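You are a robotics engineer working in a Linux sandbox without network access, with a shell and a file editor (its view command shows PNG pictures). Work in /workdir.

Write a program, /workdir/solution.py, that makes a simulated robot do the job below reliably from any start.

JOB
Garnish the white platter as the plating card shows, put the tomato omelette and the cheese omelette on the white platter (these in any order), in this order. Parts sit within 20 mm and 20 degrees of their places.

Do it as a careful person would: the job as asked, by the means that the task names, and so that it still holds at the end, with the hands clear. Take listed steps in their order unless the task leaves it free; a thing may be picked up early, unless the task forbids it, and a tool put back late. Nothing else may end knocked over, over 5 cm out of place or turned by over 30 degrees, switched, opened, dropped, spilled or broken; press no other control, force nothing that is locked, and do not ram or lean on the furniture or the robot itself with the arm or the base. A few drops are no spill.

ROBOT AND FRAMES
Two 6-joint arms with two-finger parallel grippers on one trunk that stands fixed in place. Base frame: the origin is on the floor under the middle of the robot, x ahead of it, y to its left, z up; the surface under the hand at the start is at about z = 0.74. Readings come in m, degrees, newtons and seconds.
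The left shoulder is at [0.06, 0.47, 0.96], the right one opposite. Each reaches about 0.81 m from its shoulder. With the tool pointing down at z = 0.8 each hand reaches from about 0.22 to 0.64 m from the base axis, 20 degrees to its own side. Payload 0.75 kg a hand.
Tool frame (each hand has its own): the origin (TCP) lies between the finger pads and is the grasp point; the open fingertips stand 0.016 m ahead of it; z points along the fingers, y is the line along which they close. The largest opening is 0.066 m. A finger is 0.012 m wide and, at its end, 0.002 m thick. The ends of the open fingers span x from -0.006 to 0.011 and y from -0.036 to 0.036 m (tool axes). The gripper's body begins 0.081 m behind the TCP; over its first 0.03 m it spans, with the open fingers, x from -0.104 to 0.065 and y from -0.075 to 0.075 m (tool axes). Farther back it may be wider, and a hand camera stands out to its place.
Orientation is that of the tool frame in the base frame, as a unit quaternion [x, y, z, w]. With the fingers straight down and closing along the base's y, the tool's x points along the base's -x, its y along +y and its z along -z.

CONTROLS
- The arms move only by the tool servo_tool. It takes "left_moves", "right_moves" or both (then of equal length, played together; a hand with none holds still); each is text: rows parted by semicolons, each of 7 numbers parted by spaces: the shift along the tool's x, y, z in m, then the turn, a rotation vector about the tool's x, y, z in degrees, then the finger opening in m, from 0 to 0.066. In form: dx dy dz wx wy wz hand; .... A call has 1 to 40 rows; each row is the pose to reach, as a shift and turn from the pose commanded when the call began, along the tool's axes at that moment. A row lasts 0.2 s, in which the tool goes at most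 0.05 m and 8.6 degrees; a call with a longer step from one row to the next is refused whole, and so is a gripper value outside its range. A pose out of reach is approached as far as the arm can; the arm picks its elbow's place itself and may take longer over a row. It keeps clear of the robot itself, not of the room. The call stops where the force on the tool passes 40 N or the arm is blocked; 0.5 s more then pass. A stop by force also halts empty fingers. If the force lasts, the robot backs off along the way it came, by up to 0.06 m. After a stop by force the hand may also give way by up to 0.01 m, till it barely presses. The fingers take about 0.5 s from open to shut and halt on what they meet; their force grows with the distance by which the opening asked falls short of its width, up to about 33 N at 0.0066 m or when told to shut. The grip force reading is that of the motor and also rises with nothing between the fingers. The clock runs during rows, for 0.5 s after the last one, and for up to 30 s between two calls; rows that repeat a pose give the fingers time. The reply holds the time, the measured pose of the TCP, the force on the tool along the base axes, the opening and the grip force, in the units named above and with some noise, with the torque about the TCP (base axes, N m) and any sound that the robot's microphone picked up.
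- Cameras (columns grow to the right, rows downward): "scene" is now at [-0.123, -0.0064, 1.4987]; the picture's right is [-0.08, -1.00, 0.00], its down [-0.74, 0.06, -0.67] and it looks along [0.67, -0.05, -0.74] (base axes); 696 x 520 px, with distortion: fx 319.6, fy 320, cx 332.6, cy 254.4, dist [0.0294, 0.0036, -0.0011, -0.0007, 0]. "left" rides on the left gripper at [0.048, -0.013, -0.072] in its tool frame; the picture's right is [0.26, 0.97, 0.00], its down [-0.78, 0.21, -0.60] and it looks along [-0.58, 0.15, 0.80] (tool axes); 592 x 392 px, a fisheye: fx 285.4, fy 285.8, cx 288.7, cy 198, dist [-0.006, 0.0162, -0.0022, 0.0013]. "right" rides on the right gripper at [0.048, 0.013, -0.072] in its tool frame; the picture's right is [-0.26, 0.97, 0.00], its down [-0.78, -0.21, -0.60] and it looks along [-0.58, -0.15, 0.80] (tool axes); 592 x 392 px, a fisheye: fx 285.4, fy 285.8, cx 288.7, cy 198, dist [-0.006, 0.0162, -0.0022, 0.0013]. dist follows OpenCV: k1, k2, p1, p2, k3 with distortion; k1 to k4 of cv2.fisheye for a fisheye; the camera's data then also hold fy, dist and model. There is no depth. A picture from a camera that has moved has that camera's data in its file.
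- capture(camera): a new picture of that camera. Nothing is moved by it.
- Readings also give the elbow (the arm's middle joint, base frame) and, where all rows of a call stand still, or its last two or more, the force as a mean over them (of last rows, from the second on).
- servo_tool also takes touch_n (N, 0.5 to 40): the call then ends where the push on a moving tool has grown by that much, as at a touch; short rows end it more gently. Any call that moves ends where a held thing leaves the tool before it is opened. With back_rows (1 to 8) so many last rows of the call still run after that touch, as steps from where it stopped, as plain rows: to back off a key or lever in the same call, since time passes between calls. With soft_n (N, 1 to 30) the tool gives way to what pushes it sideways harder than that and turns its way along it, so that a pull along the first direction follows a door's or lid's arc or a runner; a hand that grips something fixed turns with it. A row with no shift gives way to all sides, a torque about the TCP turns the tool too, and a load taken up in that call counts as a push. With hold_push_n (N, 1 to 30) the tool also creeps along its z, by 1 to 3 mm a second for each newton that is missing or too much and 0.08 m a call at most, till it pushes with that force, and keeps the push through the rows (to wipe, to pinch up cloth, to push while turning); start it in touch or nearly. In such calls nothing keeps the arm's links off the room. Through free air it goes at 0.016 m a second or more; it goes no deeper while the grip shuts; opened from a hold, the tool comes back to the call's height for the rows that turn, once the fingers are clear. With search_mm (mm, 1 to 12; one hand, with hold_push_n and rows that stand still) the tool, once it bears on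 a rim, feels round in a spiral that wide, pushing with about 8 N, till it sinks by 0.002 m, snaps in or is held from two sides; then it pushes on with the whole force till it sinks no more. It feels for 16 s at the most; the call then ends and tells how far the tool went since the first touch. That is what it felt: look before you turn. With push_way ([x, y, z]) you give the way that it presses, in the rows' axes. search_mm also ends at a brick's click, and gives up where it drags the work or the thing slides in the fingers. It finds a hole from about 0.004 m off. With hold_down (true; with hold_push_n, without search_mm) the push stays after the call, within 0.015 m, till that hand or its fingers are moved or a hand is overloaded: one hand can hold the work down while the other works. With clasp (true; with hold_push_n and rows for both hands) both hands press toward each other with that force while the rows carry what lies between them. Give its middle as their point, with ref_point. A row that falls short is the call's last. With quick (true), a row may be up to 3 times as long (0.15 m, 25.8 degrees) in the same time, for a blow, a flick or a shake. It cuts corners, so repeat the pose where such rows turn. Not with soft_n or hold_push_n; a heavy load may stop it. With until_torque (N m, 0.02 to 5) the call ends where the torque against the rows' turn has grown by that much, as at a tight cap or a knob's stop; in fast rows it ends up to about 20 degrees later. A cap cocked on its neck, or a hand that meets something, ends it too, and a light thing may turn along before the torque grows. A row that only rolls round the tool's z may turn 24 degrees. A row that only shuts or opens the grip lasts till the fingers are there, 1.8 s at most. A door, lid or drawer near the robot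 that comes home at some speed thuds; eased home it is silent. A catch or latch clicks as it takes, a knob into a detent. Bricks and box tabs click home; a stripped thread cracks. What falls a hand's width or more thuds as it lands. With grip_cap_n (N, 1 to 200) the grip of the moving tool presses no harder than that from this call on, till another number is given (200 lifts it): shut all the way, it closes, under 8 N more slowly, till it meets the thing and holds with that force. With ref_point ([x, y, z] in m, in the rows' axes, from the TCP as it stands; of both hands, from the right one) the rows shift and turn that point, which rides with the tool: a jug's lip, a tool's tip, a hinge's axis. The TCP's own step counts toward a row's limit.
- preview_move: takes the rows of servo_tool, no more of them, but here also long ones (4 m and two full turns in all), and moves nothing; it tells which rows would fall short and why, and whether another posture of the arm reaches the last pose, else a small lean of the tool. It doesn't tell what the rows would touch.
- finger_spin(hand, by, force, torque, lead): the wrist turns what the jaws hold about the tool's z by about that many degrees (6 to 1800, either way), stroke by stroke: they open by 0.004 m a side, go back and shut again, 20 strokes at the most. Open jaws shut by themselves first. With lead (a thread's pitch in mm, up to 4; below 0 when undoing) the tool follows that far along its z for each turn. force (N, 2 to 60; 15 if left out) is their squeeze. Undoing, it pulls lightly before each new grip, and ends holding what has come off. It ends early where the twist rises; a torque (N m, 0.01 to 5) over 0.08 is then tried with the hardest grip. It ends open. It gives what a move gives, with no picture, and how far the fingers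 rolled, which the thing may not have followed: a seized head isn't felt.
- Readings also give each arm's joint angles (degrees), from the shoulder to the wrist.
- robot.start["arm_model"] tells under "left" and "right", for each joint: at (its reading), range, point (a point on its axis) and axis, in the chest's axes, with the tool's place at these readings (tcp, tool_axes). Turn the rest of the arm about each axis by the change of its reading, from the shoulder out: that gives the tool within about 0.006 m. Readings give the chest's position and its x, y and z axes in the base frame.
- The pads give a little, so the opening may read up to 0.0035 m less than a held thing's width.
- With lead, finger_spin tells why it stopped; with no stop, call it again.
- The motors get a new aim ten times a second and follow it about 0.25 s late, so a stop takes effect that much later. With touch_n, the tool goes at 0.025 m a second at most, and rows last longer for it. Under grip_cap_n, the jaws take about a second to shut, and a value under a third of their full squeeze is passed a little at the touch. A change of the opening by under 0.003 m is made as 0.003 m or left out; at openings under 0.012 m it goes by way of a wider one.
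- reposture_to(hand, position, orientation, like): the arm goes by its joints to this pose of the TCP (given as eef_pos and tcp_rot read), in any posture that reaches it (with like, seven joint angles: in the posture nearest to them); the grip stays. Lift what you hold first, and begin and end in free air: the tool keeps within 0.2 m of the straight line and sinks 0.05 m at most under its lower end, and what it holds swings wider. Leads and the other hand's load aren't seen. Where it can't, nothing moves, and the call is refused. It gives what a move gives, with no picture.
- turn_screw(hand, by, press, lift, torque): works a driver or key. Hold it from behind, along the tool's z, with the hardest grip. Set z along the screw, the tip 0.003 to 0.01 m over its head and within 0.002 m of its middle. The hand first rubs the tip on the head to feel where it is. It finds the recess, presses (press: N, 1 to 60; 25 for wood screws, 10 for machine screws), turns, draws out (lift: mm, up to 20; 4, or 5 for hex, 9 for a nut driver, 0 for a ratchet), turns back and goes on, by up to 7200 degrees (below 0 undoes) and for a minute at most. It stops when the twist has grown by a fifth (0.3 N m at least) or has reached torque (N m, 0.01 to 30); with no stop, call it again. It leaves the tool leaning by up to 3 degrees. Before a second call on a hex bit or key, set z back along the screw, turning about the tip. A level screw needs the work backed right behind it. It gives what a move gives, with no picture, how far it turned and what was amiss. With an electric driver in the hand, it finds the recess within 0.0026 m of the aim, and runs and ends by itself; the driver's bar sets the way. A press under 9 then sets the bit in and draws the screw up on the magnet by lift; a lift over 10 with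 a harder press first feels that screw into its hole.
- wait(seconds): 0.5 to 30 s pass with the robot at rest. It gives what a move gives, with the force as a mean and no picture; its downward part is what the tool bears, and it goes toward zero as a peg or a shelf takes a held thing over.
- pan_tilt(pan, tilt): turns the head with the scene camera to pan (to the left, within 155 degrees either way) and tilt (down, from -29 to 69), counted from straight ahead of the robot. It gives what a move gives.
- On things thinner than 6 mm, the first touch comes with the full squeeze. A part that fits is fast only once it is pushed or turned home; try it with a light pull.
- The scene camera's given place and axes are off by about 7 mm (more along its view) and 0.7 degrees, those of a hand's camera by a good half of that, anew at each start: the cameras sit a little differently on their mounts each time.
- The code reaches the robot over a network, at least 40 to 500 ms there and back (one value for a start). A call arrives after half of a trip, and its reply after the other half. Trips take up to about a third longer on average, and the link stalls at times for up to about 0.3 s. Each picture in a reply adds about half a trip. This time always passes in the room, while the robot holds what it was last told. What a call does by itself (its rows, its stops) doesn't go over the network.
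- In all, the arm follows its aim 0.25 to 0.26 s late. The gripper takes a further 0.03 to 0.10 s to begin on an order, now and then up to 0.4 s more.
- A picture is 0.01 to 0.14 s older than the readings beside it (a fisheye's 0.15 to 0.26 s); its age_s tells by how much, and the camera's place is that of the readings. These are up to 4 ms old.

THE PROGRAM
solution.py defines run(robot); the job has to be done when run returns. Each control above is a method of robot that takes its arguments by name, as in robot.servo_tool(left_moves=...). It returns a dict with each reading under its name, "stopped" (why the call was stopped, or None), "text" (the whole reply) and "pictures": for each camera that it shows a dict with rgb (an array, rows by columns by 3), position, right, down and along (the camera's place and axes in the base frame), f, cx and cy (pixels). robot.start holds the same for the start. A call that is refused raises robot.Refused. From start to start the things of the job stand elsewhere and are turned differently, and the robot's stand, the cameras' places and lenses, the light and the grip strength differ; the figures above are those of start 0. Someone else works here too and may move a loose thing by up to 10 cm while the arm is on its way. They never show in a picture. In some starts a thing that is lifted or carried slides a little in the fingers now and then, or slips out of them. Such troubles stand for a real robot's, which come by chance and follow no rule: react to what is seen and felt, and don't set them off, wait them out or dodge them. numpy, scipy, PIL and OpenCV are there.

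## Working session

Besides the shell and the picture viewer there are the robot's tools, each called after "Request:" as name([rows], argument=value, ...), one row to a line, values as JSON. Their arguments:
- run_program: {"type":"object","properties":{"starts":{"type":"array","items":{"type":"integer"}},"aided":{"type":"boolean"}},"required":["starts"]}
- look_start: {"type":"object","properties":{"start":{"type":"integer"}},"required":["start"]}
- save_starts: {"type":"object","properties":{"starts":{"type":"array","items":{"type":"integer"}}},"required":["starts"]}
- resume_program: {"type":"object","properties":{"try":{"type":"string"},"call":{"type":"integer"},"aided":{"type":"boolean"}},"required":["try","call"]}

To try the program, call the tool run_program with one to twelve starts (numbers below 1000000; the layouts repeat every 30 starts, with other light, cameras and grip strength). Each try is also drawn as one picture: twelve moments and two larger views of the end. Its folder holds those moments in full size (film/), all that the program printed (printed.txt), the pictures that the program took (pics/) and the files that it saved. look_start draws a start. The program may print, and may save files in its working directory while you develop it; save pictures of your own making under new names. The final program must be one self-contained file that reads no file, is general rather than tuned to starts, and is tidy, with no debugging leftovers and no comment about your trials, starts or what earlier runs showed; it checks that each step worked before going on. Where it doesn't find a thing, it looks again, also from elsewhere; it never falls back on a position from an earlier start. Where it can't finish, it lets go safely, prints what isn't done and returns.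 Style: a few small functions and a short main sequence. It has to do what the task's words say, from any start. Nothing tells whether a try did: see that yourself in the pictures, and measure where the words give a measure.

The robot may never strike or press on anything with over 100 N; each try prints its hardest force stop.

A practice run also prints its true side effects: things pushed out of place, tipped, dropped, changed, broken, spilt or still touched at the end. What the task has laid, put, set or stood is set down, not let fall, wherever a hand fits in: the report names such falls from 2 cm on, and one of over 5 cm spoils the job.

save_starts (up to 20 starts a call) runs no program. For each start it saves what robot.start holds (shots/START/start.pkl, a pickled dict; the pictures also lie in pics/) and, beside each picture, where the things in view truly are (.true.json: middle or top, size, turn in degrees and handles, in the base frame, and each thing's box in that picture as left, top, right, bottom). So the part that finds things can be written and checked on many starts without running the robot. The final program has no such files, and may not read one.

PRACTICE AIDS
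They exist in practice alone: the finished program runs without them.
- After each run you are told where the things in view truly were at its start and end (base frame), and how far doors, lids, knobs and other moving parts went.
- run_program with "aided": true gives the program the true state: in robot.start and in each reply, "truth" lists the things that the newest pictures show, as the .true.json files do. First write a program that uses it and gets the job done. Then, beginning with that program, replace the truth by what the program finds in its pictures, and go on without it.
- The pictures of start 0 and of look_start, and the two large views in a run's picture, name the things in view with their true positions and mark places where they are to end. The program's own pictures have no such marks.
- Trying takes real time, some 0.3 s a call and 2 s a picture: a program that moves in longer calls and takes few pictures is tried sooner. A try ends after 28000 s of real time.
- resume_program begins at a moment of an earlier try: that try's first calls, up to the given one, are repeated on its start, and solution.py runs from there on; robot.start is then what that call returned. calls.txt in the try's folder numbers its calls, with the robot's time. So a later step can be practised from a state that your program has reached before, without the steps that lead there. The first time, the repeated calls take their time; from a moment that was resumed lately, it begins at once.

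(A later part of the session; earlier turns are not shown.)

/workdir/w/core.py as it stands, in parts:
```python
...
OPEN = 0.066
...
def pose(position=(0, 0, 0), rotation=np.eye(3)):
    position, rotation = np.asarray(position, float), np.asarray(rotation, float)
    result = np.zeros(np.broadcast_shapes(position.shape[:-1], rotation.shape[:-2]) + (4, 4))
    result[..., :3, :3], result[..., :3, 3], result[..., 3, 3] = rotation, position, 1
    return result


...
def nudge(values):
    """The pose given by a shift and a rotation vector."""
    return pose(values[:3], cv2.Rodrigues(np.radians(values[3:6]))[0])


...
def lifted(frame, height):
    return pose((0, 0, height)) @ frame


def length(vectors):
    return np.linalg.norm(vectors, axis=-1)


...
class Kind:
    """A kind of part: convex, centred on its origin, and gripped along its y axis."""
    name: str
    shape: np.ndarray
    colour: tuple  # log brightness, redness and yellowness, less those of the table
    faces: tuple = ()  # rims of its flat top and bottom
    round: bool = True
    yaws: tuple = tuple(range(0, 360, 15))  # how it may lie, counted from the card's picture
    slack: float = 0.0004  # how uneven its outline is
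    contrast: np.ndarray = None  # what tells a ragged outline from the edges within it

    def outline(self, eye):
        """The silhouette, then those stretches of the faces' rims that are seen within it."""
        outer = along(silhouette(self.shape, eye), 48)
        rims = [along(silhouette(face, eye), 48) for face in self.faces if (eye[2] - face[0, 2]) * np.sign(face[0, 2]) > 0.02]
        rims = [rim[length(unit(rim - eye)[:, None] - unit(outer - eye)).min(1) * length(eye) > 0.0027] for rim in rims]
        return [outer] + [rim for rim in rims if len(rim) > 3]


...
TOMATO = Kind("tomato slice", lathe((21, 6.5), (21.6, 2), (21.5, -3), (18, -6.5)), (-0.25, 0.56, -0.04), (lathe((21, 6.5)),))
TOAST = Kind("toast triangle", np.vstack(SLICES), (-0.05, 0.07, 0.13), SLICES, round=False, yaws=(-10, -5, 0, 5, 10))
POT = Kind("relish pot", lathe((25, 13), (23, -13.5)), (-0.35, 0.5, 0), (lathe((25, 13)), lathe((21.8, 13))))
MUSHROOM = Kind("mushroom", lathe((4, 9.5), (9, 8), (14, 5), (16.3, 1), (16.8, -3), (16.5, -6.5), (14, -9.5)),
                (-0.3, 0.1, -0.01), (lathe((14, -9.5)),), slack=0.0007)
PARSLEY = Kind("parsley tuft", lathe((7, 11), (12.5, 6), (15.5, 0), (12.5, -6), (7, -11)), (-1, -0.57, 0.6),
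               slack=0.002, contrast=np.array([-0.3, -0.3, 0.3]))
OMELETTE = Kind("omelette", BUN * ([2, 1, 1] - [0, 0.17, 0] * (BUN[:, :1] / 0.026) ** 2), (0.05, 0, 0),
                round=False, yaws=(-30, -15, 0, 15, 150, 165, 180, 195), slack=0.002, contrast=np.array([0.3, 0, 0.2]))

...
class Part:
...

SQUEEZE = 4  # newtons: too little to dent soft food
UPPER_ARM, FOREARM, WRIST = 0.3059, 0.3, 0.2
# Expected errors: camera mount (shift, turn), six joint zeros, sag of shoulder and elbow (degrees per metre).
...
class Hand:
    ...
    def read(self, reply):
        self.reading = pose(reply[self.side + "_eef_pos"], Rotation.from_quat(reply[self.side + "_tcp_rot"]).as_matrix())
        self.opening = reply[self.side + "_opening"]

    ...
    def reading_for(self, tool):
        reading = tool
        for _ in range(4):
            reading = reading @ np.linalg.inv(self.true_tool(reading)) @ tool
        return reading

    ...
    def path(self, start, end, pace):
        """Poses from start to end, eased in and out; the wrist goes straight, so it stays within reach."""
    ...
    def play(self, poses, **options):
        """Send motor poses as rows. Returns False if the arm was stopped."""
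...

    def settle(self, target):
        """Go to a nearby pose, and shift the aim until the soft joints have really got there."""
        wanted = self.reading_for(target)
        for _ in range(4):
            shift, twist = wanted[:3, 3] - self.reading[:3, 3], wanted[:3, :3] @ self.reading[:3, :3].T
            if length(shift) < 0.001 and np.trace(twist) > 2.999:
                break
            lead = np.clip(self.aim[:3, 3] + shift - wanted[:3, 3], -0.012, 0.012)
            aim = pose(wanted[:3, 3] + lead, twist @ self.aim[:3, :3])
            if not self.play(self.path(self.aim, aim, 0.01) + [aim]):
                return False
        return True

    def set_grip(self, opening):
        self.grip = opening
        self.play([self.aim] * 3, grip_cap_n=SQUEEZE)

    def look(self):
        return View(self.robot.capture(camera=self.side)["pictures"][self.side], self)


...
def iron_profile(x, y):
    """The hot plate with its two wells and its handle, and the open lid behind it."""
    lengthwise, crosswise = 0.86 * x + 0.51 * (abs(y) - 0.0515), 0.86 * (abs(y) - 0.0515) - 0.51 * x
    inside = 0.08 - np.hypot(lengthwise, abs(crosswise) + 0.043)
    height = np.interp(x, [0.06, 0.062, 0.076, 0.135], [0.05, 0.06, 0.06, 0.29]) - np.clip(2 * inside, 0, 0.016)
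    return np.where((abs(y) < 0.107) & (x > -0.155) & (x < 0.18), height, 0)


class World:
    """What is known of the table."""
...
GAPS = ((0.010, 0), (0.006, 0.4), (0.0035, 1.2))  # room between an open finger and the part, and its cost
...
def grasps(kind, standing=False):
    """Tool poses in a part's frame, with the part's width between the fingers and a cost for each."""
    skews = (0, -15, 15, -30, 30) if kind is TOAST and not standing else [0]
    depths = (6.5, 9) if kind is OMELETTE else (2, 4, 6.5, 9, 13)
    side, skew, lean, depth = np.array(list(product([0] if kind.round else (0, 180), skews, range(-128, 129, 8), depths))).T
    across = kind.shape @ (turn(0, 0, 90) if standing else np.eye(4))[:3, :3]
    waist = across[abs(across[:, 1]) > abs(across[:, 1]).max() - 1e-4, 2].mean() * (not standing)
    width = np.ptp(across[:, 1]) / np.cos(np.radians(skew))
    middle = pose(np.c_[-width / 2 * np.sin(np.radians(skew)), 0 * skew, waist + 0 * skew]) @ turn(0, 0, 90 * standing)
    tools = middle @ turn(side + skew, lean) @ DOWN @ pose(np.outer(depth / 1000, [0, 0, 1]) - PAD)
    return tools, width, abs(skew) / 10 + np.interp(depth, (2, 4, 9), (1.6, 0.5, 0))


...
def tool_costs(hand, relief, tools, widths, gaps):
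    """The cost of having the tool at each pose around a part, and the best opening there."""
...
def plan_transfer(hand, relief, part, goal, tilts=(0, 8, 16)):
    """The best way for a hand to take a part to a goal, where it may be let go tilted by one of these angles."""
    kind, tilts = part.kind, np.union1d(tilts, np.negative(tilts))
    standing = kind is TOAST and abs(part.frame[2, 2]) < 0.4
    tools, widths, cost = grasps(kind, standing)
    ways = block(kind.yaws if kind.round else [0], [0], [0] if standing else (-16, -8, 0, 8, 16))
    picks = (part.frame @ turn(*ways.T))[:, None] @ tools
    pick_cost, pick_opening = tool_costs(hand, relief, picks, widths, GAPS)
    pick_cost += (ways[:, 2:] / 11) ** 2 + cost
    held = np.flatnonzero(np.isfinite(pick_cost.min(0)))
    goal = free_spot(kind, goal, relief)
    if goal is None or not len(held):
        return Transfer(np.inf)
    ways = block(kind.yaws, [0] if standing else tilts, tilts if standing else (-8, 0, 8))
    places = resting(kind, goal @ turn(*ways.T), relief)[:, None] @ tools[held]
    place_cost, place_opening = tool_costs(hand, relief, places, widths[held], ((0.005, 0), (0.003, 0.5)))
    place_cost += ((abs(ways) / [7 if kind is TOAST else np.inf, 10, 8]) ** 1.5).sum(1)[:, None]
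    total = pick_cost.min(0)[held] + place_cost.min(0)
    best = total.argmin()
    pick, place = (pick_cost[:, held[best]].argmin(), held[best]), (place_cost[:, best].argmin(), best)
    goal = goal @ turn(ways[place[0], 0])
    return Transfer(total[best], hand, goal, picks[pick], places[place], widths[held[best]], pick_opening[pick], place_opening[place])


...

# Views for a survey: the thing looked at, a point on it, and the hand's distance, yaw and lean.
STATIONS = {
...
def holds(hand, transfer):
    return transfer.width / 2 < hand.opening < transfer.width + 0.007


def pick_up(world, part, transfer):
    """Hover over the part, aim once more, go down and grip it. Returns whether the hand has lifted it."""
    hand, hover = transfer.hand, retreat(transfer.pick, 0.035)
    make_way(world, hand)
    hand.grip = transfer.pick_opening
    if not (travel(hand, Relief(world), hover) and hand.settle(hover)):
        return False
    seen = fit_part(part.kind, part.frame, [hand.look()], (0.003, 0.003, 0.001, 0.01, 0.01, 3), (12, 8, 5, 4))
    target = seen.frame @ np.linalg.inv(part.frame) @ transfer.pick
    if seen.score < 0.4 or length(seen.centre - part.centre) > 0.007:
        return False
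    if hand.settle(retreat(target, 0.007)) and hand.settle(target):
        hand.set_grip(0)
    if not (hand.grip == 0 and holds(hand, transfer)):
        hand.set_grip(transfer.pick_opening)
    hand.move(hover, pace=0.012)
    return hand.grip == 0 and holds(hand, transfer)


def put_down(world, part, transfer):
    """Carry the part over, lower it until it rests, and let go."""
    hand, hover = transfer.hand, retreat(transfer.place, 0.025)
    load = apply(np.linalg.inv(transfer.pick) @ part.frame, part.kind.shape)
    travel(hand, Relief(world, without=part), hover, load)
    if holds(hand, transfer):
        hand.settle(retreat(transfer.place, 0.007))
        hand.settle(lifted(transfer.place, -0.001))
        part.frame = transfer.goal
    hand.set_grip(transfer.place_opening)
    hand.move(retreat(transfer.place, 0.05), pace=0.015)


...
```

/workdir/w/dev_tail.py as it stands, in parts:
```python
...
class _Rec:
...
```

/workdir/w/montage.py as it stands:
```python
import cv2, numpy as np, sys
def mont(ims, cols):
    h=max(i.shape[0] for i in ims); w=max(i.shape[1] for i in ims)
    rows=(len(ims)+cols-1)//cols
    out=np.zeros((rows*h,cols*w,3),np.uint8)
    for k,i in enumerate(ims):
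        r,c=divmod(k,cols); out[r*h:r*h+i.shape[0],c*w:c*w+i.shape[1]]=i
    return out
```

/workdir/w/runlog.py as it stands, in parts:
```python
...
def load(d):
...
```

```bash
cd /workdir/w && sed -n '/^ 427 /,/^ 515 /p' ../runs/010_start37/trace.txt | cut -c1-140; cat > r1.py <<'E'
import sys,pickle,glob,os,cv2,numpy as np
from montage import mont
def pics(d):
    d='/workdir/runs/'+d; st,log,notes=pickle.load(open(d+'/log.pkl','rb'))
    fs=[f for f in sorted(glob.glob(d+'/pics/*.png'),key=lambda f:int(os.path.basename(f).split('_')[0])) if not os.path.basename(f).startswith('000')]
    ids=[i+1 for i,(n,kw,r) in enumerate(log) if n=='capture']; assert len(ids)==len(fs),(len(ids),len(fs))
    return dict(zip(ids,fs)),st,log,notes
if __name__=='__main__':
    P,*_=pics(sys.argv[1]); ims=[]
    for a in sys.argv[2:]:
        i=max(k for k in P if k<=int(a)); im=cv2.imread(P[i]); im=cv2.resize((255*(im/255.)**.8).astype(np.uint8),(592,392)); cv2.putText(im,str(i),(4,20),0,.7,(255,255,255),2); ims.append(im)
    cv2.imwrite('m0.png',mont(ims,min(len(ims),2 if len(ims)<=4 else 3)))
E
python3 r1.py 010_start37 427 431 449 467
```

```text
 427 inspect omelette True 0.90 [455 195 788] t0 y144
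 427   plan l c4.6 pick [455 194 800] [-36  16   0] o59 | place [-54  24   0] o62 goal [ 390 -100  759] t0 y125
 430       settle 2 [ 0.   0.5 -0.2] lead [ 1.3  2.9 -1. ] o59.0
 431     hover 0.92 [ 0.2 -0.1 -0. ]
 435       settle 4 [-1.3  0.2 -0.9] lead [ 2.7  0.6 -2. ] o59.0
 439       settle 4 [ 3.  -0.8  3. ] lead [ -7.8   3.4 -15. ] o58.3
 442   pick False open 58.7 width 52.0
 446 inspect omelette True 0.90 [454 298 788] t0 y35
 446   plan l c5.8 pick [454 299 800] [36 16  0] o59 | place [-54  24   0] o62 goal [ 390 -100  759] t0 y-54
 448       settle 1 [-0.6 -0.4  0.5] lead [ 2.5  1.3 -2.3] o58.7
 449     hover 0.97 [ 0.2  0.9 -0.3]
 453       settle 4 [-0.8  0.4 -1.3] lead [ 1.4  3.8 -1.6] o58.5
 457       settle 4 [ 1.6 -0.5  2.9] lead [ -3.6   5.5 -14.2] o57.8
 460   pick False open 59.0 width 52.0
 464 inspect omelette True 0.83 [451 196 787] t0 y145
 464   plan l c6.3 pick [452 196 799] [-34  16   0] o59 | place [-29  16   0] o62 goal [387 -28 759] t0 y150
 466       settle 1 [ 0.2 -0.1 -0.7] lead [ 0.1  2.7 -0.2] o59.0
 467     hover 0.77 [ 0.7 -0.4 -0.2]
 471       settle 4 [-0.1  1.  -0.9] lead [-0.8 -0.4 -2.5] o58.7
 475       settle 4 [3.3 0.5 3.4] lead [-12.7  -2.8 -15.5] o57.8
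 478   pick False open 58.7 width 52.0
 482 inspect omelette True 0.86 [451 300 787] t0 y35
 482   plan l c7.2 pick [449 297 798] [-144    0   -8] o59 | place [1 0 0] o62 goal [387 -28 759] t0 y-179
 485       settle 2 [ 0.4 -0.1 -0.1] lead [-1.1  3.7 -4.3] o58.7
 486     hover 0.73 [-2.6 -1.9 -0.4]
 487       settle 1 [0.5 0.3 0. ] lead [-1.6  3.3 -4.3] o58.7
 491       settle 4 [ 0.7 -0.3  1.5] lead [ -4.6   5.5 -12.5] o57.8
 493   pick False open 19.5 width 52.0
 497 inspect omelette True 0.78 [449 198 788] t0 y146
 497   plan l c5.7 pick [449 198 800] [-33  16   0] o59 | place [-54  24   0] o62 goal [ 390 -100  759] t0 y125
 502       settle 4 [-0.   0.4 -0.3] lead [ 0.9 -0.2  2.4] o60.0
 503     hover 0.67 [0.4 0.2 0.1]
 505       settle 2 [-0.3 -0.8  0.3] lead [-2.3  2.7 -5.7] o60.0
 509       settle 4 [ 0.3 -1.1  6.8] lead [ -3.9   7.2 -18.8] o59.7
 511   pick False open 22.0 width 52.0
 515 inspect omelette True 0.81 [449 298 787] t0 y35
```

View /workdir/w/m0.png

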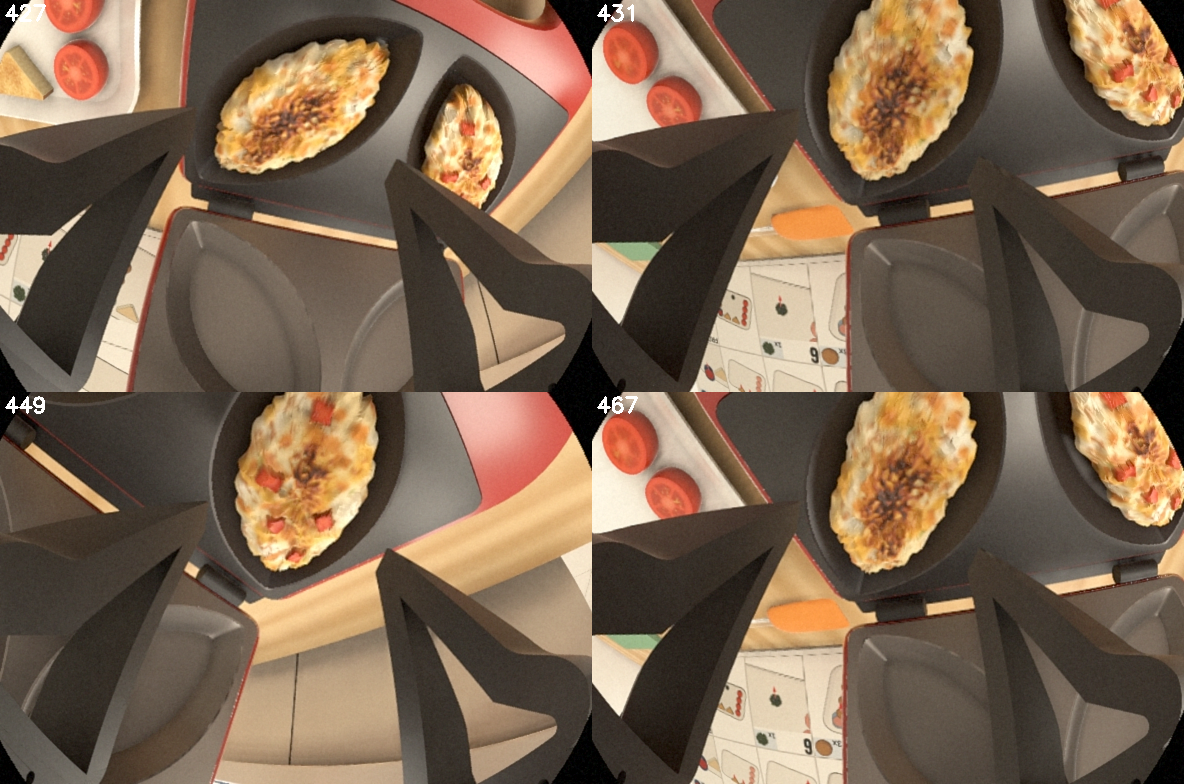

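```bash
cd /workdir/w && cat > r2.py <<'E'
from r1 import *
st,log,notes=pickle.load(open('/workdir/runs/'+sys.argv[1]+'/log.pkl','rb')); side=sys.argv[2]
for a in sys.argv[3:]:
  lo,hi=map(int,a.split('-'))
  for i in range(lo,hi+1):
    n,kw,r=log[i-1]
    if n=='servo_tool':
        rows=kw[side+'_moves'].split(';') if side+'_moves' in kw else ['0']
        om=[x['centre'] for x in r.get('truth',[]) if x['name'].endswith('omelette')]
        print(i,'t%.1f'%r['time_s'],len(rows),'g',rows[-1].split()[-1],np.round(np.array(r[side+'_eef_pos'])*1000,1),'F',r[side+'_contact_force'],'o',r[side+'_opening'],'gf',r[side+'_gripper_force'],om or '')
    else: print(i,n)
E
python3 r2.py 010_start37 left 431-442 453-460 571-577; python3 r2.py 010_start37 right 49-53 61-62; python3 - <<'E'
import pickle
st,log,notes=pickle.load(open('/workdir/runs/010_start37/log.pkl','rb'))
print(log[439][2]['text'][:1500]); print(log[49][2]['text'][:300])
for x in log[430][2]['truth']:
    if 'omel' in x['name']: print(x)
E
```

```text
431 capture
432 t828.2 5 g 0.05900 [455.9 187.7 813.5] F [0.0, -0.6, 1.7] o 0.059 gf 0.1 [[0.455, 0.296, 0.787], [0.455, 0.193, 0.788]]
433 t829.6 3 g 0.05900 [454.6 188.9 808. ] F [1.0, -0.2, 1.5] o 0.059 gf 0.1 [[0.455, 0.296, 0.787], [0.455, 0.193, 0.788]]
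434 t831.0 3 g 0.05900 [451.7 190.3 806.8] F [-3.3, 2.4, 1.2] o 0.059 gf 0.2 [[0.455, 0.296, 0.787], [0.455, 0.193, 0.788]]
435 t832.5 3 g 0.05900 [452.8 188.6 807.9] F [-3.1, 2.4, 0.1] o 0.059 gf 0.1 [[0.455, 0.296, 0.787], [0.455, 0.193, 0.788]]
436 t833.9 3 g 0.05900 [455.8 187.9 805.6] F [-2.3, 2.0, 3.2] o 0.059 gf 0.0 [[0.455, 0.296, 0.787], [0.455, 0.193, 0.788]]
437 t835.4 3 g 0.05900 [457.  187.4 805. ] F [-2.7, 2.6, 8.2] o 0.0585 gf 0.1 [[0.455, 0.296, 0.787], [0.455, 0.193, 0.788]]
438 t836.8 3 g 0.05900 [457.  187.3 804.9] F [-0.7, 2.2, 8.5] o 0.0583 gf 0.1 [[0.455, 0.296, 0.787], [0.455, 0.193, 0.788]]
439 t838.2 3 g 0.05900 [457.  187.3 804.8] F [1.9, 0.3, 12.0] o 0.0583 gf 0.0 [[0.455, 0.296, 0.787], [0.455, 0.193, 0.788]]
440 t842.0 3 g 0.00000 [449.7 188.  795.1] F [-1.3, 0.9, 1.7] o 0.025 gf 3.3 [[0.455, 0.296, 0.787], [0.45, 0.192, 0.788]]
441 t848.3 3 g 0.05900 [451.8 190.8 795.2] F [-1.2, 2.5, 5.9] o 0.0435 gf 0.1 [[0.455, 0.296, 0.787], [0.452, 0.195, 0.787]]
442 t850.3 6 g 0.05900 [449.1 191.5 828. ] F [0.7, -0.7, -2.8] o 0.0587 gf 0.0 [[0.455, 0.296, 0.787], [0.451, 0.194, 0.787]]
453 t867.9 3 g 0.05900 [455.3 293.9 807.8] F [-1.3, 0.2, 1.7] o 0.0585 gf 0.0 [[0.455, 0.296, 0.787], [0.451, 0.194, 0.787]]
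454 t869.3 3 g 0.05900 [456.9 293.  805.7] F [-1.7, 0.6, 4.7] o 0.0585 gf 0.0 [[0.455, 0.296, 0.787], [0.451, 0.194, 0.787]]
455 t870.7 3 g 0.05900 [457.4 292.7 805.2] F [-6.9, 2.7, 11.8] o 0.058 gf 0.1 [[0.455, 0.296, 0.787], [0.451, 0.194, 0.787]]
456 t872.1 3 g 0.05900 [457.3 293.  805. ] F [-6.9, 3.5, 14.5] o 0.058 gf 0.1 [[0.455, 0.296, 0.787], [0.451, 0.194, 0.787]]
457 t873.5 3 g 0.05900 [457.6 292.8 805. ] F [-7.8, 4.1, 19.2] o 0.0578 gf 0.1 [[0.455, 0.296, 0.787], [0.451, 0.194, 0.787]]
458 t877.5 3 g 0.00000 [454.2 294.5 795.2] F [-2.8, 1.2, 1.8] o 0.021 gf 4.1 [[0.453, 0.298, 0.787], [0.451, 0.194, 0.787]]
459 t883.7 3 g 0.05900 [456.1 292.2 796.5] F [-1.0, -1.1, 6.8] o 0.0452 gf 0.0 [[0.452, 0.298, 0.787], [0.451, 0.194, 0.787]]
460 t885.7 6 g 0.05900 [451.6 293.6 828.2] F [-0.4, -1.0, -3.7] o 0.059 gf 0.1 [[0.452, 0.298, 0.787], [0.451, 0.194, 0.787]]
571 t1108.6 3 g 0.05900 [448.4 289.7 802.6] F [-1.5, 0.9, 12.1] o 0.0585 gf 0.0 [[0.45, 0.296, 0.787], [0.444, 0.196, 0.788]]
572 t1110.1 3 g 0.05900 [447.9 290.2 801.4] F [0.3, 0.6, 17.4] o 0.0583 gf 0.1 [[0.45, 0.296, 0.787], [0.444, 0.196, 0.788]]
573 t1116.3 3 g 0.00000 [446.6 292.6 801.4] F [-2.7, 2.0, 19.7] o 0.053 gf 3.5 [[0.45, 0.296, 0.787], [0.444, 0.196, 0.788]]
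574 t1118.3 6 g 0.00000 [449.6 289.4 825.5] F [-0.1, -0.4, -3.2] o 0.0333 gf 0.0 [[0.449, 0.297, 0.787], [0.444, 0.196, 0.788]]
575 t1124.6 27 g 0.00000 [388.5 -32.8 798.7] F [1.1, -0.8, 2.1] o 0.0005 gf 0.0 [[0.449, 0.297, 0.787], [0.444, 0.196, 0.788]]
576 t1126.5 3 g 0.06200 [388.  -31.3 794.4] F [-0.2, 1.4, 0.7] o 0.0617 gf 0.1 [[0.449, 0.297, 0.787], [0.444, 0.196, 0.788]]
577 t1128.1 4 g 0.06200 [386.8 -28.7 807.3] F [4.1, -6.6, -1.6] o 0.0617 gf 0.0 [[0.449, 0.297, 0.787], [0.444, 0.196, 0.788]]
49 t102.3 3 g 0.06320 [ 403.4 -308.5  771.7] F [-0.8, 0.7, 1.2] o 0.063 gf 0.1 [[0.455, 0.296, 0.787], [0.455, 0.193, 0.788]]
50 t105.7 3 g 0.00000 [ 402.8 -309.7  770.2] F [-0.9, 0.1, 1.5] o 0.0362 gf 6.4 [[0.455, 0.296, 0.787], [0.455, 0.193, 0.788]]
51 t107.7 6 g 0.00000 [ 399.4 -312.   801.8] F [0.6, -0.4, -3.3] o 0.0365 gf 4.6 [[0.455, 0.296, 0.787], [0.455, 0.193, 0.788]]
52 t112.0 17 g 0.00000 [473.9  32.8 787.1] F [-5.8, -7.3, 1.3] o 0.0365 gf 4.6 [[0.455, 0.296, 0.787], [0.455, 0.193, 0.788]]
53 t113.7 4 g 0.00000 [473.9  37.7 774.1] F [-3.4, -4.7, 1.9] o 0.0365 gf 3.9 [[0.455, 0.296, 0.787], [0.455, 0.193, 0.788]]
61 t125.6 3 g 0.05320 [473.1  38.7 764.8] F [0.3, 0.5, 1.1] o 0.0535 gf 0.1 [[0.455, 0.296, 0.787], [0.455, 0.193, 0.788]]
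62 t127.6 6 g 0.05320 [468.3  31.4 791.8] F [0.7, 1.7, -2.8] o 0.0535 gf 0.0 [[0.455, 0.296, 0.787], [0.455, 0.193, 0.788]]
time_s: 842.0
left_eef_pos: [0.4497, 0.188, 0.7951]
left_tcp_rot: [0.309, 0.941, -0.037, 0.131]
left_contact_force: [-1.3, 0.9, 1.7]
left_mean force: [0.05, 0.52, 3.53]
left_moment: [0.07, 0.0, -0.04]
left_opening: 0.025
left_gripper_force: 3.3
left_joint angles: [36.2, 30.6, 0.0, 101.3, -1.2, 32.5, 0.7]
left_elbow: [0.225, 0.35, 1.1879]
right_eef_pos: [0.2851, -0.4353, 1.0005]
right_tcp_rot: [0.0, 1.0, 0.017, -0.018]
right_contact_force: [1.1, 0.2, -0.6]
right_mean force: [1.11, 0.24, -0.08]
right_moment: [0.01, 0.0, -0.01]
right_opening: 0.0658
right_gripper_force: 0.1
right_joint angles: [6.7, -22.5, 0.0, 124.0, 2.3, 80.4, 6.3]
right_elbow: [0.0009, -0.477, 1.2599]
left joints allow a turn about the tool's z of: [170.0, -170.0]
chest position: [0.0001, -0.0001, 0.9601]
chest axes: [[1.0, 0.0, 0.0], [0.0, 1.0, 0.0], [0.0, 0.0, 1.0]]
head pan, tilt: [-3.9, 52.0]
time_s: 105.7
left_eef_pos: [0.2872, 0.4355, 0.999]
left_tcp_rot: [-0.004, 1.0, -0.008, 0.0]
left_contact_force: [1.4, -0.2, -0.2]
left_mean force: [0.4, -0.02, -0.13]
left_moment: [0.0, 0.02, 0.0]
left_opening: 0.066
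left_gripper_force: 0.1
left_joint angles: [7.8, -23.4, 0.0, 125.0, 1.0, 78.4, 8.0
{'name': 'tomato omelette', 'centre': [0.455, 0.296, 0.787], 'corners': [[0.415, 0.285, 0.787], [0.42, 0.264, 0.787], [0.499, 0.323, 0.786], [0.486, 0.329, 0.791]], 'top_z': 0.801}
{'name': 'cheese omelette', 'centre': [0.455, 0.193, 0.788], 'corners': [[0.416, 0.213, 0.786], [0.492, 0.16, 0.784], [0.491, 0.182, 0.784], [0.419, 0.226, 0.783]], 'top_z': 0.801}
{'name': 'omelette iron lid', 'centre': [0.559, 0.245, 0.876], 'handles': [[0.579, 0.245, 0.993]], 'moves': 'turns', 'axis': [0.0, 1.0, 0.0], 'pivot': [0.526, 0.245, 0.794], 'now': 104.0, 'shut_open': [0.0, 104.0]}
```

```bash
cd /workdir && sed -n '428,442p' runs/010_start37/calls.txt | cut -c1-110; cat > solution.py <<'E'
import numpy as np
def run(robot):
    def go(rows,**k):
        r=robot.servo_tool(left_moves='; '.join(' '.join(map(str,x)) for x in rows),**k)
        om=[(x['centre'],x['top_z']) for x in r.get('truth',[]) if x['name']=='cheese omelette']
        print(np.round(np.array(r['left_eef_pos'])*1000,1),r['left_contact_force'],r['left_opening'],r['left_gripper_force'],om)
    def pic(): robot.capture(camera='left')
    pic()
    for g in (.052,.044,.036,0):
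        go([[0,0,0,0,0,0,g]]*3,grip_cap_n=4); pic()
    up=np.array([np.sin(np.radians(16)),0,-np.cos(np.radians(16))])*[-1,1,1]
    go([[*(up*d),0,0,0,0] for d in (.005,.012,.02,.028,.035,.04,.045)]); pic()
    r=robot.wait(seconds=3); print(r['left_opening']); pic(); robot.capture(camera='scene')
E
```

```text
428 822.9 s servo_tool
429 824.4 s servo_tool
430 825.8 s servo_tool
431 826.2 s capture
432 828.2 s servo_tool
433 829.6 s servo_tool
434 831.0 s servo_tool
435 832.5 s servo_tool
436 833.9 s servo_tool
437 835.4 s servo_tool
438 836.8 s servo_tool
439 838.2 s servo_tool
440 842.0 s servo_tool
441 848.3 s servo_tool
442 850.3 s servo_tool
```

Request:
resume_program(try="010_start37", call=436, aided=true)

```text
start 37: the program ran to its end; ended at 852 s after 14 calls; force stops 0; side effects: cheese omelette is still touched; picture: runs/011_start37/film.png
truly, at the start (base frame, m): white platter middle [0.397, -0.068, 0.748], turned -90.0 degrees; tomato slice middle [0.498, -0.485, 0.755], turned -44.0 degrees; tomato slice middle [0.557, -0.302, 0.758], turned -160.0 degrees; tomato slice middle [0.375, -0.375, 0.758], turned 66.0 degrees; tomato slice middle [0.403, -0.301, 0.758], turned -72.0 degrees; grilled mushroom middle [0.559, -0.169, 0.75], turned 91.0 degrees; grilled mushroom middle [0.528, -0.413, 0.762], turned -172.0 degrees; grilled mushroom middle [0.389, -0.531, 0.75], turned -31.0 degrees; toast triangle middle [0.475, -0.326, 0.759], turned -84.0 degrees; toast triangle middle [0.623, -0.502, 0.751], turned 165.0 degrees; blue relish pot middle [0.645, -0.421, 0.753], turned 161.0 degrees; parsley tuft middle [0.677, -0.353, 0.751], turned 21.0 degrees; tomato omelette middle [0.455, 0.296, 0.787]; white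 platter top [0.397, -0.068, 0.746], turned -90.0 degrees; cheese omelette middle [0.455, 0.193, 0.788]; omelette iron lid middle [0.559, 0.245, 0.876], turned to 104.0 degrees (shut 0.0, open 104.0)
truly, at the end (base frame, m): white platter middle [0.397, -0.068, 0.748], turned -90.0 degrees; tomato slice middle [0.323, 0.045, 0.752], turned -63.0 degrees; tomato slice middle [0.422, 0.045, 0.752], turned -175.0 degrees; tomato slice middle [0.372, 0.045, 0.752], turned 18.0 degrees; tomato slice middle [0.472, 0.047, 0.752], turned -1.0 degrees; grilled mushroom middle [0.412, -0.186, 0.756], turned 83.0 degrees; grilled mushroom middle [0.368, -0.184, 0.756], turned -173.0 degrees; grilled mushroom middle [0.318, -0.186, 0.756], turned -34.0 degrees; toast triangle middle [0.477, -0.026, 0.753], turned 89.0 degrees; toast triangle middle [0.476, -0.11, 0.753], turned 94.0 degrees; blue relish pot middle [0.468, -0.181, 0.759], turned 167.0 degrees; parsley tuft middle [0.314, -0.07, 0.757], turned 8.0 degrees; tomato omelette middle [0.455, 0.296, 0.787]; white platter top [0.397, -0.068, 0.746], turned -90.0 degrees; cheese omelette middle [0.45, 0.196, 0.815]; omelette iron lid middle [0.559, 0.245, 0.876], turned to 104.0 degrees (shut 0.0, open 104.0)
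truly, parts that move: omelette iron lid turns from 0 (shut) to 104 (open) degrees: 104 at the start, 104 to 104 on the way, 104 at the end
[456.9 187.5 804.4] [-0.4, 0.9, 0.9] 0.053 0.0 [([0.455, 0.193, 0.788], 0.801)]
[456.5 187.4 804. ] [-2.0, 1.8, 1.3] 0.043 0.5 [([0.456, 0.194, 0.788], 0.801)]
[456.8 186.3 803.9] [-0.1, -0.7, 1.2] 0.0345 0.7 [([0.456, 0.193, 0.788], 0.801)]
[456.2 187.3 803.5] [-0.9, 0.4, 1.0] 0.0232 3.0 [([0.455, 0.194, 0.788], 0.802)]
[451.9 191.  834. ] [1.0, -1.0, -4.2] 0.02 2.4 [([0.45, 0.197, 0.815], 0.829)]
0.0168
```

```bash
cd /workdir/w && ls ../runs/011_start37/pics | tail -9; python3 - <<'E'
import glob,cv2,numpy as np
from montage import mont
fs=sorted(glob.glob('/workdir/runs/011_start37/pics/*left.png'))[-7:]
cv2.imwrite('m0.png',mont([cv2.imread(f) for f in [fs[0],fs[2],fs[4],fs[6]]],2))
E
```

```text
495_left.png
497_left.json
497_left.png
499_left.json
499_left.png
501_left.json
501_left.png
502_scene.json
502_scene.png
```

View /workdir/w/m0.png

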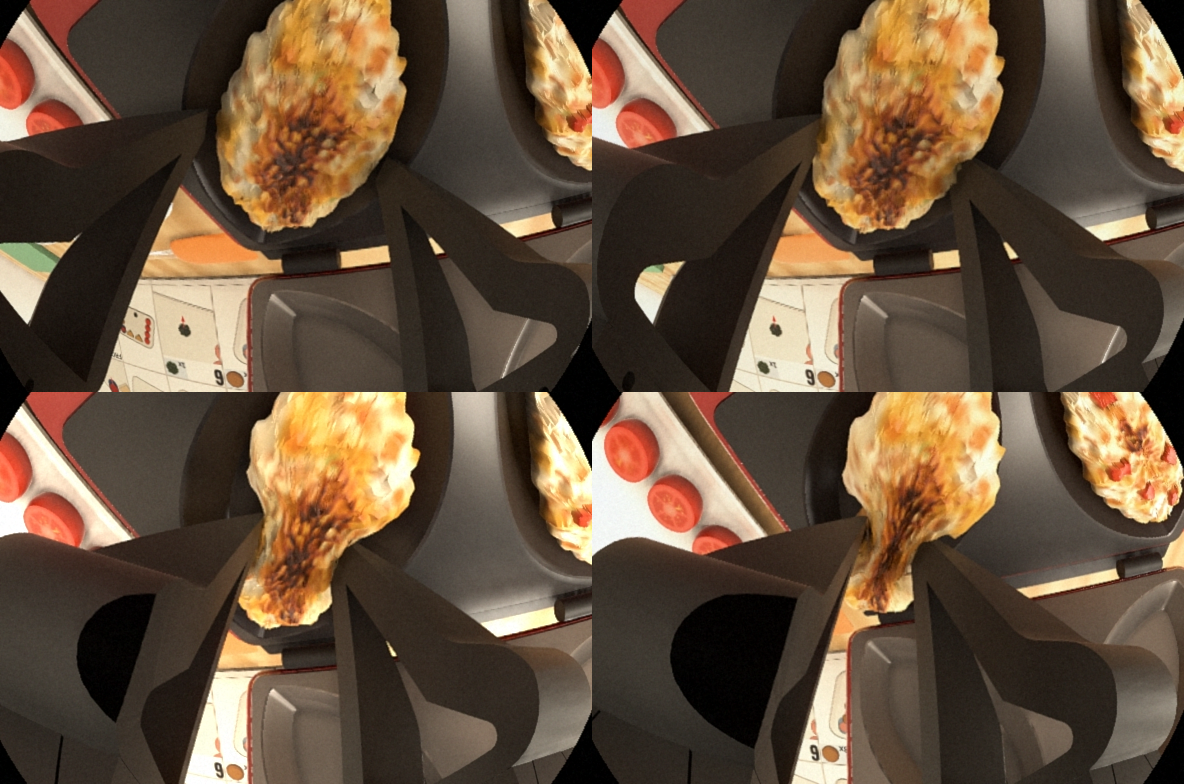

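```bash
cd /workdir/w && python3 r2.py 010_start37 left 543-553 | cut -c1-100; python3 - <<'E'
import pickle,numpy as np
st,log,notes=pickle.load(open('/workdir/runs/010_start37/log.pkl','rb'))
print([(i+1,r['right_opening'],r['right_gripper_force']) for i,(n,kw,r) in enumerate(log) if kw.get('grip_cap_n') and 'right_moves' in kw and kw['right_moves'].endswith('0.00000')])
print(log[549][2]['stopped'], log[549][2]['left_moment'])
E
python3 r1.py 010_start37 544 486
```

```text
543 t1057.8 3 g 0.05900 [446.8 292.9 834.3] F [-2.1, 0.4, -0.5] o 0.06 gf 0.1 [[0.45, 0.296, 0.787],
544 capture
545 t1060.1 5 g 0.05900 [450.2 291.1 812.8] F [0.8, -0.8, 0.6] o 0.06 gf 0.1 [[0.45, 0.296, 0.787], 
546 t1061.5 3 g 0.05900 [446.8 291.4 807.9] F [-0.5, -1.0, 0.8] o 0.06 gf 0.1 [[0.45, 0.296, 0.787],
547 t1063.1 3 g 0.05900 [443.7 290.3 806. ] F [-0.4, 1.2, 2.7] o 0.06 gf 0.0 [[0.45, 0.296, 0.787], 
548 t1064.6 3 g 0.05900 [443.2 290.7 805.8] F [-3.8, 1.5, 2.1] o 0.06 gf 0.1 [[0.45, 0.296, 0.787], 
549 t1066.0 3 g 0.05900 [444.  290.4 805.6] F [-8.3, 2.6, 16.1] o 0.061 gf 3.3 [[0.45, 0.296, 0.787]
550 t1067.9 3 g 0.05900 [444.  291.  805.4] F [-15.8, 6.2, 35.8] o 0.0595 gf 8.5 [[0.45, 0.296, 0.78
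551 t1069.2 3 g 0.05900 [443.  291.7 805.7] F [-1.6, 0.8, 4.9] o 0.0573 gf 1.1 [[0.45, 0.296, 0.787]
552 t1070.7 3 g 0.05900 [443.  291.5 805.8] F [-1.4, 1.1, 0.7] o 0.0602 gf 0.0 [[0.45, 0.296, 0.787]
553 t1072.5 5 g 0.05900 [443.4 293.6 826.1] F [-0.3, 0.0, -3.9] o 0.0602 gf 0.2 [[0.45, 0.296, 0.787
[(50, 0.0362, 6.4), (80, 0.0365, 12.5), (111, 0.0375, 2.8), (146, 0.0382, 2.4), (178, 0.0372, 5.3), (212, 0.039, 3.7), (244, 0.049, 6.3), (276, 0.032, 3.3), (308, 0.032, 3.0), (336, 0.032, 2.6), (368, 0.0328, 2.9)]
None [1.03, 0.98, 0.3]
```

View /workdir/w/m0.png

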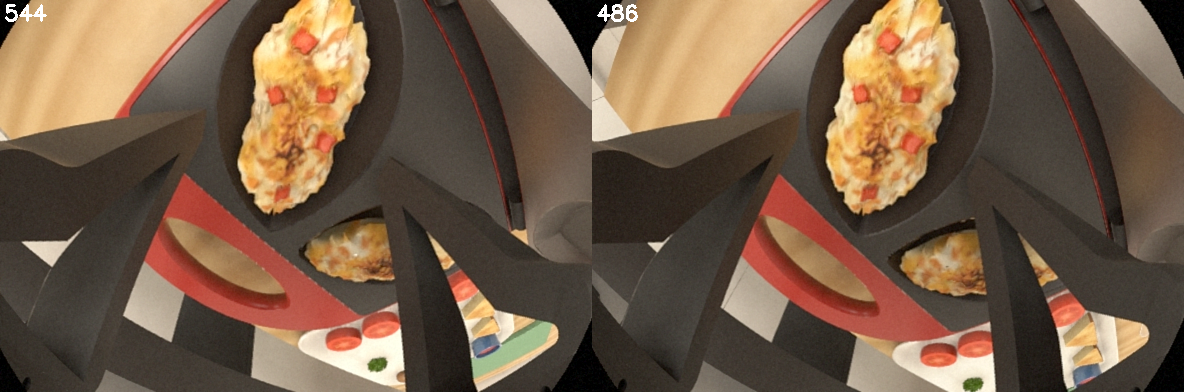

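```bash
cd /workdir/w && python3 - <<'E'
import pickle,numpy as np,glob
for d in sorted(glob.glob('/workdir/runs/00[89]*')):
    st,log,notes=pickle.load(open(d+'/log.pkl','rb')); o=d[-7:]
    for s in ('right','left'):
        F=np.array([r[s+'_contact_force'][2] for n,kw,r in log if s+'_moves' in kw]); M=np.array([r[s+'_mean force'][2] for n,kw,r in log if s+'_moves' in kw and s+'_mean force' in r])
        o+='  %s %s mean %s'%(s[0],np.percentile(F,[0,50,90,100]).round(1),np.percentile(M,[0,50,100]).round(1))
    print(o)
E
python3 r2.py 010_start37 right 52-60 81-90 103-110 | cut -c1-80
```

```text
52 t112.0 17 g 0.00000 [473.9  32.8 787.1] F [-5.8, -7.3, 1.3] o 0.0365 gf 4.6 [
53 t113.7 4 g 0.00000 [473.9  37.7 774.1] F [-3.4, -4.7, 1.9] o 0.0365 gf 3.9 [[
54 t115.2 3 g 0.00000 [473.1  38.2 771.3] F [2.0, 1.4, 0.4] o 0.0365 gf 4.2 [[0.
55 t116.6 3 g 0.00000 [472.5  37.9 770.2] F [1.7, 1.6, 0.4] o 0.0365 gf 4.3 [[0.
56 t118.0 3 g 0.00000 [469.9  36.7 769. ] F [-2.4, -4.2, 0.0] o 0.0365 gf 4.0 [[
57 t119.4 3 g 0.00000 [471.7  36.2 766.6] F [-4.2, -5.9, 2.3] o 0.0365 gf 4.0 [[
58 t120.9 3 g 0.00000 [474.1  36.3 764.5] F [-4.7, -7.2, 1.9] o 0.0365 gf 4.7 [[
59 t122.4 3 g 0.00000 [474.3  36.4 764.5] F [-2.8, -4.6, 1.2] o 0.0365 gf 4.0 [[
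60 t123.8 3 g 0.00000 [472.9  37.5 764.1] F [-1.0, -1.3, 0.5] o 0.0365 gf 4.4 [[
81 t161.6 5 g 0.00000 [ 553.  -307.3  794.7] F [1.7, 0.9, -3.3] o 0.0355 gf 4.3 
82 t166.1 18 g 0.00000 [424.3  32.6 788.2] F [-2.5, -4.3, 1.4] o 0.0355 gf 4.4 [
83 t167.8 4 g 0.00000 [424.4  33.8 770.1] F [-4.2, -6.1, 0.0] o 0.0355 gf 4.0 [[
84 t169.2 3 g 0.00000 [425.   37.9 771.3] F [2.0, 2.1, 0.8] o 0.0355 gf 4.5 [[0.
85 t170.7 3 g 0.00000 [421.6  37.2 769. ] F [0.1, 0.6, -0.1] o 0.0355 gf 4.0 [[0
86 t172.1 3 g 0.00000 [421.1  36.6 768.4] F [3.0, 5.7, -2.3] o 0.0355 gf 4.6 [[0
87 t173.6 3 g 0.00000 [422.2  35.4 766.5] F [2.3, 3.0, 0.6] o 0.0355 gf 4.8 [[0.
88 t175.1 3 g 0.00000 [423.   34.9 766.3] F [-1.5, -4.0, 0.9] o 0.0355 gf 4.1 [[
89 t176.6 3 g 0.00000 [422.8  34.7 763.5] F [-3.7, -5.6, 2.1] o 0.0355 gf 4.7 [[
90 t178.0 3 g 0.00000 [424.4  36.4 763.7] F [-3.5, -5.6, 1.6] o 0.0355 gf 4.0 [[
103 capture
104 t204.1 5 g 0.06320 [ 380.7 -376.3  784.4] F [-1.6, -0.8, 2.2] o 0.0615 gf 0.
105 t205.6 3 g 0.06320 [ 381.2 -375.1  782.7] F [1.6, -0.6, 0.9] o 0.0615 gf 0.0
106 t207.0 3 g 0.06320 [ 377.5 -375.7  780.9] F [-0.4, -0.2, 0.0] o 0.0615 gf 0.
107 t208.4 3 g 0.06320 [ 375.4 -374.8  780.9] F [-0.8, 0.3, 1.0] o 0.0615 gf 0.0
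108 t209.9 3 g 0.06320 [ 376.7 -376.1  775.8] F [-1.4, 0.1, 2.1] o 0.0615 gf 0.0
109 t211.3 3 g 0.06320 [ 379.  -377.3  775.1] F [-1.6, 0.6, 1.6] o 0.0615 gf 0.1
110 t212.7 3 g 0.06320 [ 377.9 -376.4  774.7] F [-2.5, -1.8, 1.1] o 0.0615 gf 0.Traceback (most recent call last):
  File "<stdin>", line 6, in <module>
    return _quantile_unchecked(
        a, q, axis, out, overwrite_input, method, keepdims, weights)
    return _ureduce(a,
                    func=_quantile_ureduce_func,
    ...<5 lines>...
                    overwrite_input=overwrite_input,
                    method=method)
    r = func(a, **kwargs)
    result = _quantile(arr,
                       quantiles=q,
    ...<2 lines>...
                       out=out,
                       weights=wgt)
    slices_having_nans = np.isnan(arr[-1, ...])
                                  ~~~^^^^^^^^^
IndexError: index -1 is out of bounds for axis 0 with size 0
```

```bash
cd /workdir/w && python3 - <<'E'
import pickle,numpy as np,glob
for d in sorted(glob.glob('/workdir/runs/00[89]*')):
    st,log,notes=pickle.load(open(d+'/log.pkl','rb')); o=d[-7:]
    for s in ('right','left'):
        F=np.array([r[s+'_contact_force'][2] for n,kw,r in log if s+'_moves' in kw])
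        o+='  %s %s'%(s[0],np.percentile(F,[0,10,50,90,100]).round(1))
    print(o)
E
```

```text
start34  r [-3.9 -2.   0.3  1.4  1.9]  l [-0.9 -0.3  0.8  1.9  2.3]
start54  r [-3.5 -2.4  0.5  1.1  1.8]  l [-2.1 -0.5  0.8  1.9  2.3]
start37  r [-2.4 -1.1  0.4  1.5  1.9]  l [-2.7 -1.7  0.1  2.2  2.5]
start41  r [-2.9 -2.3  0.   1.4  1.8]  l [-1.1 -0.9  0.6  1.8  2.1]
start42  r [-3.2 -2.2  0.4  1.2  1.6]  l [-2.5 -0.7  0.8  2.   2.1]
start46  r [-3.  -2.3  0.   1.1  1.8]  l [-1.8 -0.9  0.1  1.5  2.9]
start47  r [-3.5 -1.4  0.4  1.5  2.4]  l [-1.8 -1.1 -0.   2.   2.4]
start49  r [-2.7 -1.8  0.6  1.6  2.1]  l [-2.  -1.7 -0.8  2.6  3.6]
start51  r [-3.4 -2.   0.2  1.3  2.2]  l [-2.4 -0.7 -0.2  2.5  2.8]
start53  r [-2.8 -2.2  0.1  1.3  1.8]  l [-2.6 -1.1  0.1  2.3  2.6]
start59  r [-3.1 -2.4  0.1  1.4  1.8]  l [-2.3 -1.5 -0.6  1.3  2. ]
start60  r [-2.5 -2.3  0.2  1.7  2.4]  l [-3.2 -1.5 -0.4  1.4  2. ]
```

```bash
cd /workdir/w && python3 - <<'E'
p='src/d_hand.py'; s=open(p).read()
a=s.index("    def settle("); b=s.index("    def look(self)")
s=s[:a]+'''    def settle(self, target):
        """Go to a nearby pose and shift the aim until the soft joints have got there, but lean on nothing."""
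        wanted = self.reading_for(target)
        for gain in (1, 0.8, 0.6, 0.6):
            miss = wanted[:3, 3] - self.reading[:3, 3]
            if length(miss) < 0.0012:
                break
            lead = np.clip(self.aim[:3, 3] + gain * miss - wanted[:3, 3], -0.008, (0.008, 0.008, 0.016))
            aim = pose(lead) @ wanted
            if not self.play(self.path(self.aim, aim, 0.01) + [aim]):
                return False
            if self.bearing > 5.5:
                return self.play([lifted(self.aim, self.reading[2, 3] - self.aim[2, 3] - 0.001)] * 2)
        return True

    def set_grip(self, opening, squeeze=3):
        self.grip = opening
        self.play([self.aim] * 2, grip_cap_n=squeeze)

'''+s[b:]
s=s.replace("SQUEEZE = 4  # newtons: too little to dent soft food\n","")
s=s.replace("""        self.opening = reply[self.side + "_opening"]""","""        self.opening, self.bearing = reply[self.side + "_opening"], reply[self.side + "_contact_force"][2]""")
open(p,'w').write(s)
p='src/f_world.py'; s=open(p).read()
s=s.replace("inside = 0.08 - np.hypot","inside = 0.077 - np.hypot").replace("np.clip(2 * inside, 0, 0.016)","np.clip(1.2 * inside, 0, 0.016)")
open(p,'w').write(s)
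p='src/h_plan.py'; s=open(p).read()
s=s.replace("depths = (6.5, 9) if kind is OMELETTE","depths = [-1] if kind is OMELETTE")
s=s.replace("np.interp(depth, (2, 4, 9), (1.6, 0.5, 0))","np.interp(depth, (2, 4, 9), (1.6, 0.5, 0)) * (kind is not OMELETTE)")
s=s.replace("pick_cost, pick_opening = tool_costs(hand, relief, picks, widths, GAPS)","pick_cost, pick_opening = tool_costs(hand, relief, picks, widths, [(0.003, 0)] if kind is OMELETTE else GAPS)")
open(p,'w').write(s)
p='src/i_main.py'; s=open(p).read()
s=s.replace("return transfer.width / 2 < hand.opening < transfer.width + 0.007","return hand.grip == 0 and transfer.width / 5 < hand.opening < transfer.width + 0.007")
s=s.replace("""        hand.set_grip(0)
    if not (hand.grip == 0 and holds(hand, transfer)):""","""        if part.kind is OMELETTE:
            hand.set_grip(0.044)
            hand.settle(lifted(target, -TUCK))
        hand.set_grip(0, part.kind.squeeze)
    if not holds(hand, transfer):""")
s=s.replace("return hand.grip == 0 and holds(hand, transfer)","return holds(hand, transfer)")
s=s.replace("hand.settle(lifted(transfer.place, -0.001))","hand.settle(lifted(transfer.place, -0.001 - TUCK * (part.kind is OMELETTE)))")
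s=s.replace("# Views for a survey","TUCK = 0.008  # how far the half-shut fingers follow the sloping wall of an omelette's well\n# Views for a survey")
open(p,'w').write(s)
p='src/b_things.py'; s=open(p).read()
s=s.replace("""    slack: float""","""    squeeze: float = 3  # newtons; too little to dent it
    slack: float""").replace("195), slack=0.002","195), squeeze=1.5, slack=0.002")
open(p,'w').write(s)
E
cat > resume.py <<'E'
# resume.py run call [body] -> writes resume_tail.py that restores the program's state at that call
import sys,pickle,base64,numpy as np
from core import *
d,call=sys.argv[1],int(sys.argv[2]); st,log,notes=pickle.load(open('/workdir/runs/'+d+'/log.pkl','rb'))
class F: start=st
w=World(F); aims={h.side:h.aim for h in w.hands}; grips={'left':OPEN,'right':OPEN}; last=st
for n,kw,r in log[:call]:
    if 'left_eef_pos' in r: last=r
    for h in w.hands:
        if h.side+'_moves' in kw:
            row=list(map(float,kw[h.side+'_moves'].split(';')[-1].split())); h.read(r); aims[h.side]=aims[h.side]@nudge(np.array(row[:6])); grips[h.side]=row[6]
            if r['stopped'] or length(aims[h.side][:3,3]-h.reading[:3,3])>.035: aims[h.side]=h.reading
S=[x[4] for x in notes if x[2]<=call and x[4]][-1]
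st={k:v for k,v in st.items() if k!='truth'}; st['pictures']={k:{a:b for a,b in v.items() if a!='rgb'} for k,v in st['pictures'].items()}
last={k:v for k,v in last.items() if k not in('truth','text','pictures')}
open('resume_tail.py','w').write('''
import base64 as _b
_st,_S,_aims,_grips,_last=_pickle.loads(_b.b64decode(%r))
_survey=survey
def survey(w):
    if w.surveys: return _survey(w)
    K={k.name:k for k in (TOMATO,TOAST,POT,MUSHROOM,PARSLEY,OMELETTE)}
    w.surveys=1; w.places,w.scene_errors,w.spatula=_S['places'],_S['scene'],_S['spatula']; w.parts=[Part(K[n],f,s) for n,f,s in _S['parts']]
    for h,e in zip(w.hands,_S['errors']): h.errors=e; h.aim=_aims[h.side]; h.grip=_grips[h.side]; h.read(_last)
_ri=_Rec.__init__
def _i(s,robot): _ri(s,robot); s.start=_st
_Rec.__init__=_i
'''%base64.b64encode(pickle.dumps((st,S,aims,grips,last))))
E
./build.sh && python3 q1.py 0 37 60 59 | grep -E "start|omel"; python3 resume.py 010_start37 422 && ./build.sh dev_tail.py resume_tail.py
```

```text
009_start37
  omelette tilt  0 l c3.0 pick [454 196 807] [-35  16   0] o57 | place [-54  24   0] o62
  omelette tilt  0 l c1.5 pick [452 298 807] [36 16  0] o57 | place [-69  16   0] o62 
009_start59
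  omelette tilt  0 l c5.4 pick [508 190 807] [-37  24   0] o57 | place [-60  32   0] o62
009_start60
  omelette tilt  0 l c4.8 pick [550 197 808] [-35  24   0] o57 | place [-53  40   0] o62
  omelette tilt  0 l c4.1 pick [552 297 807] [36 16  0] o57 | place [-68  24   0] o62 
```

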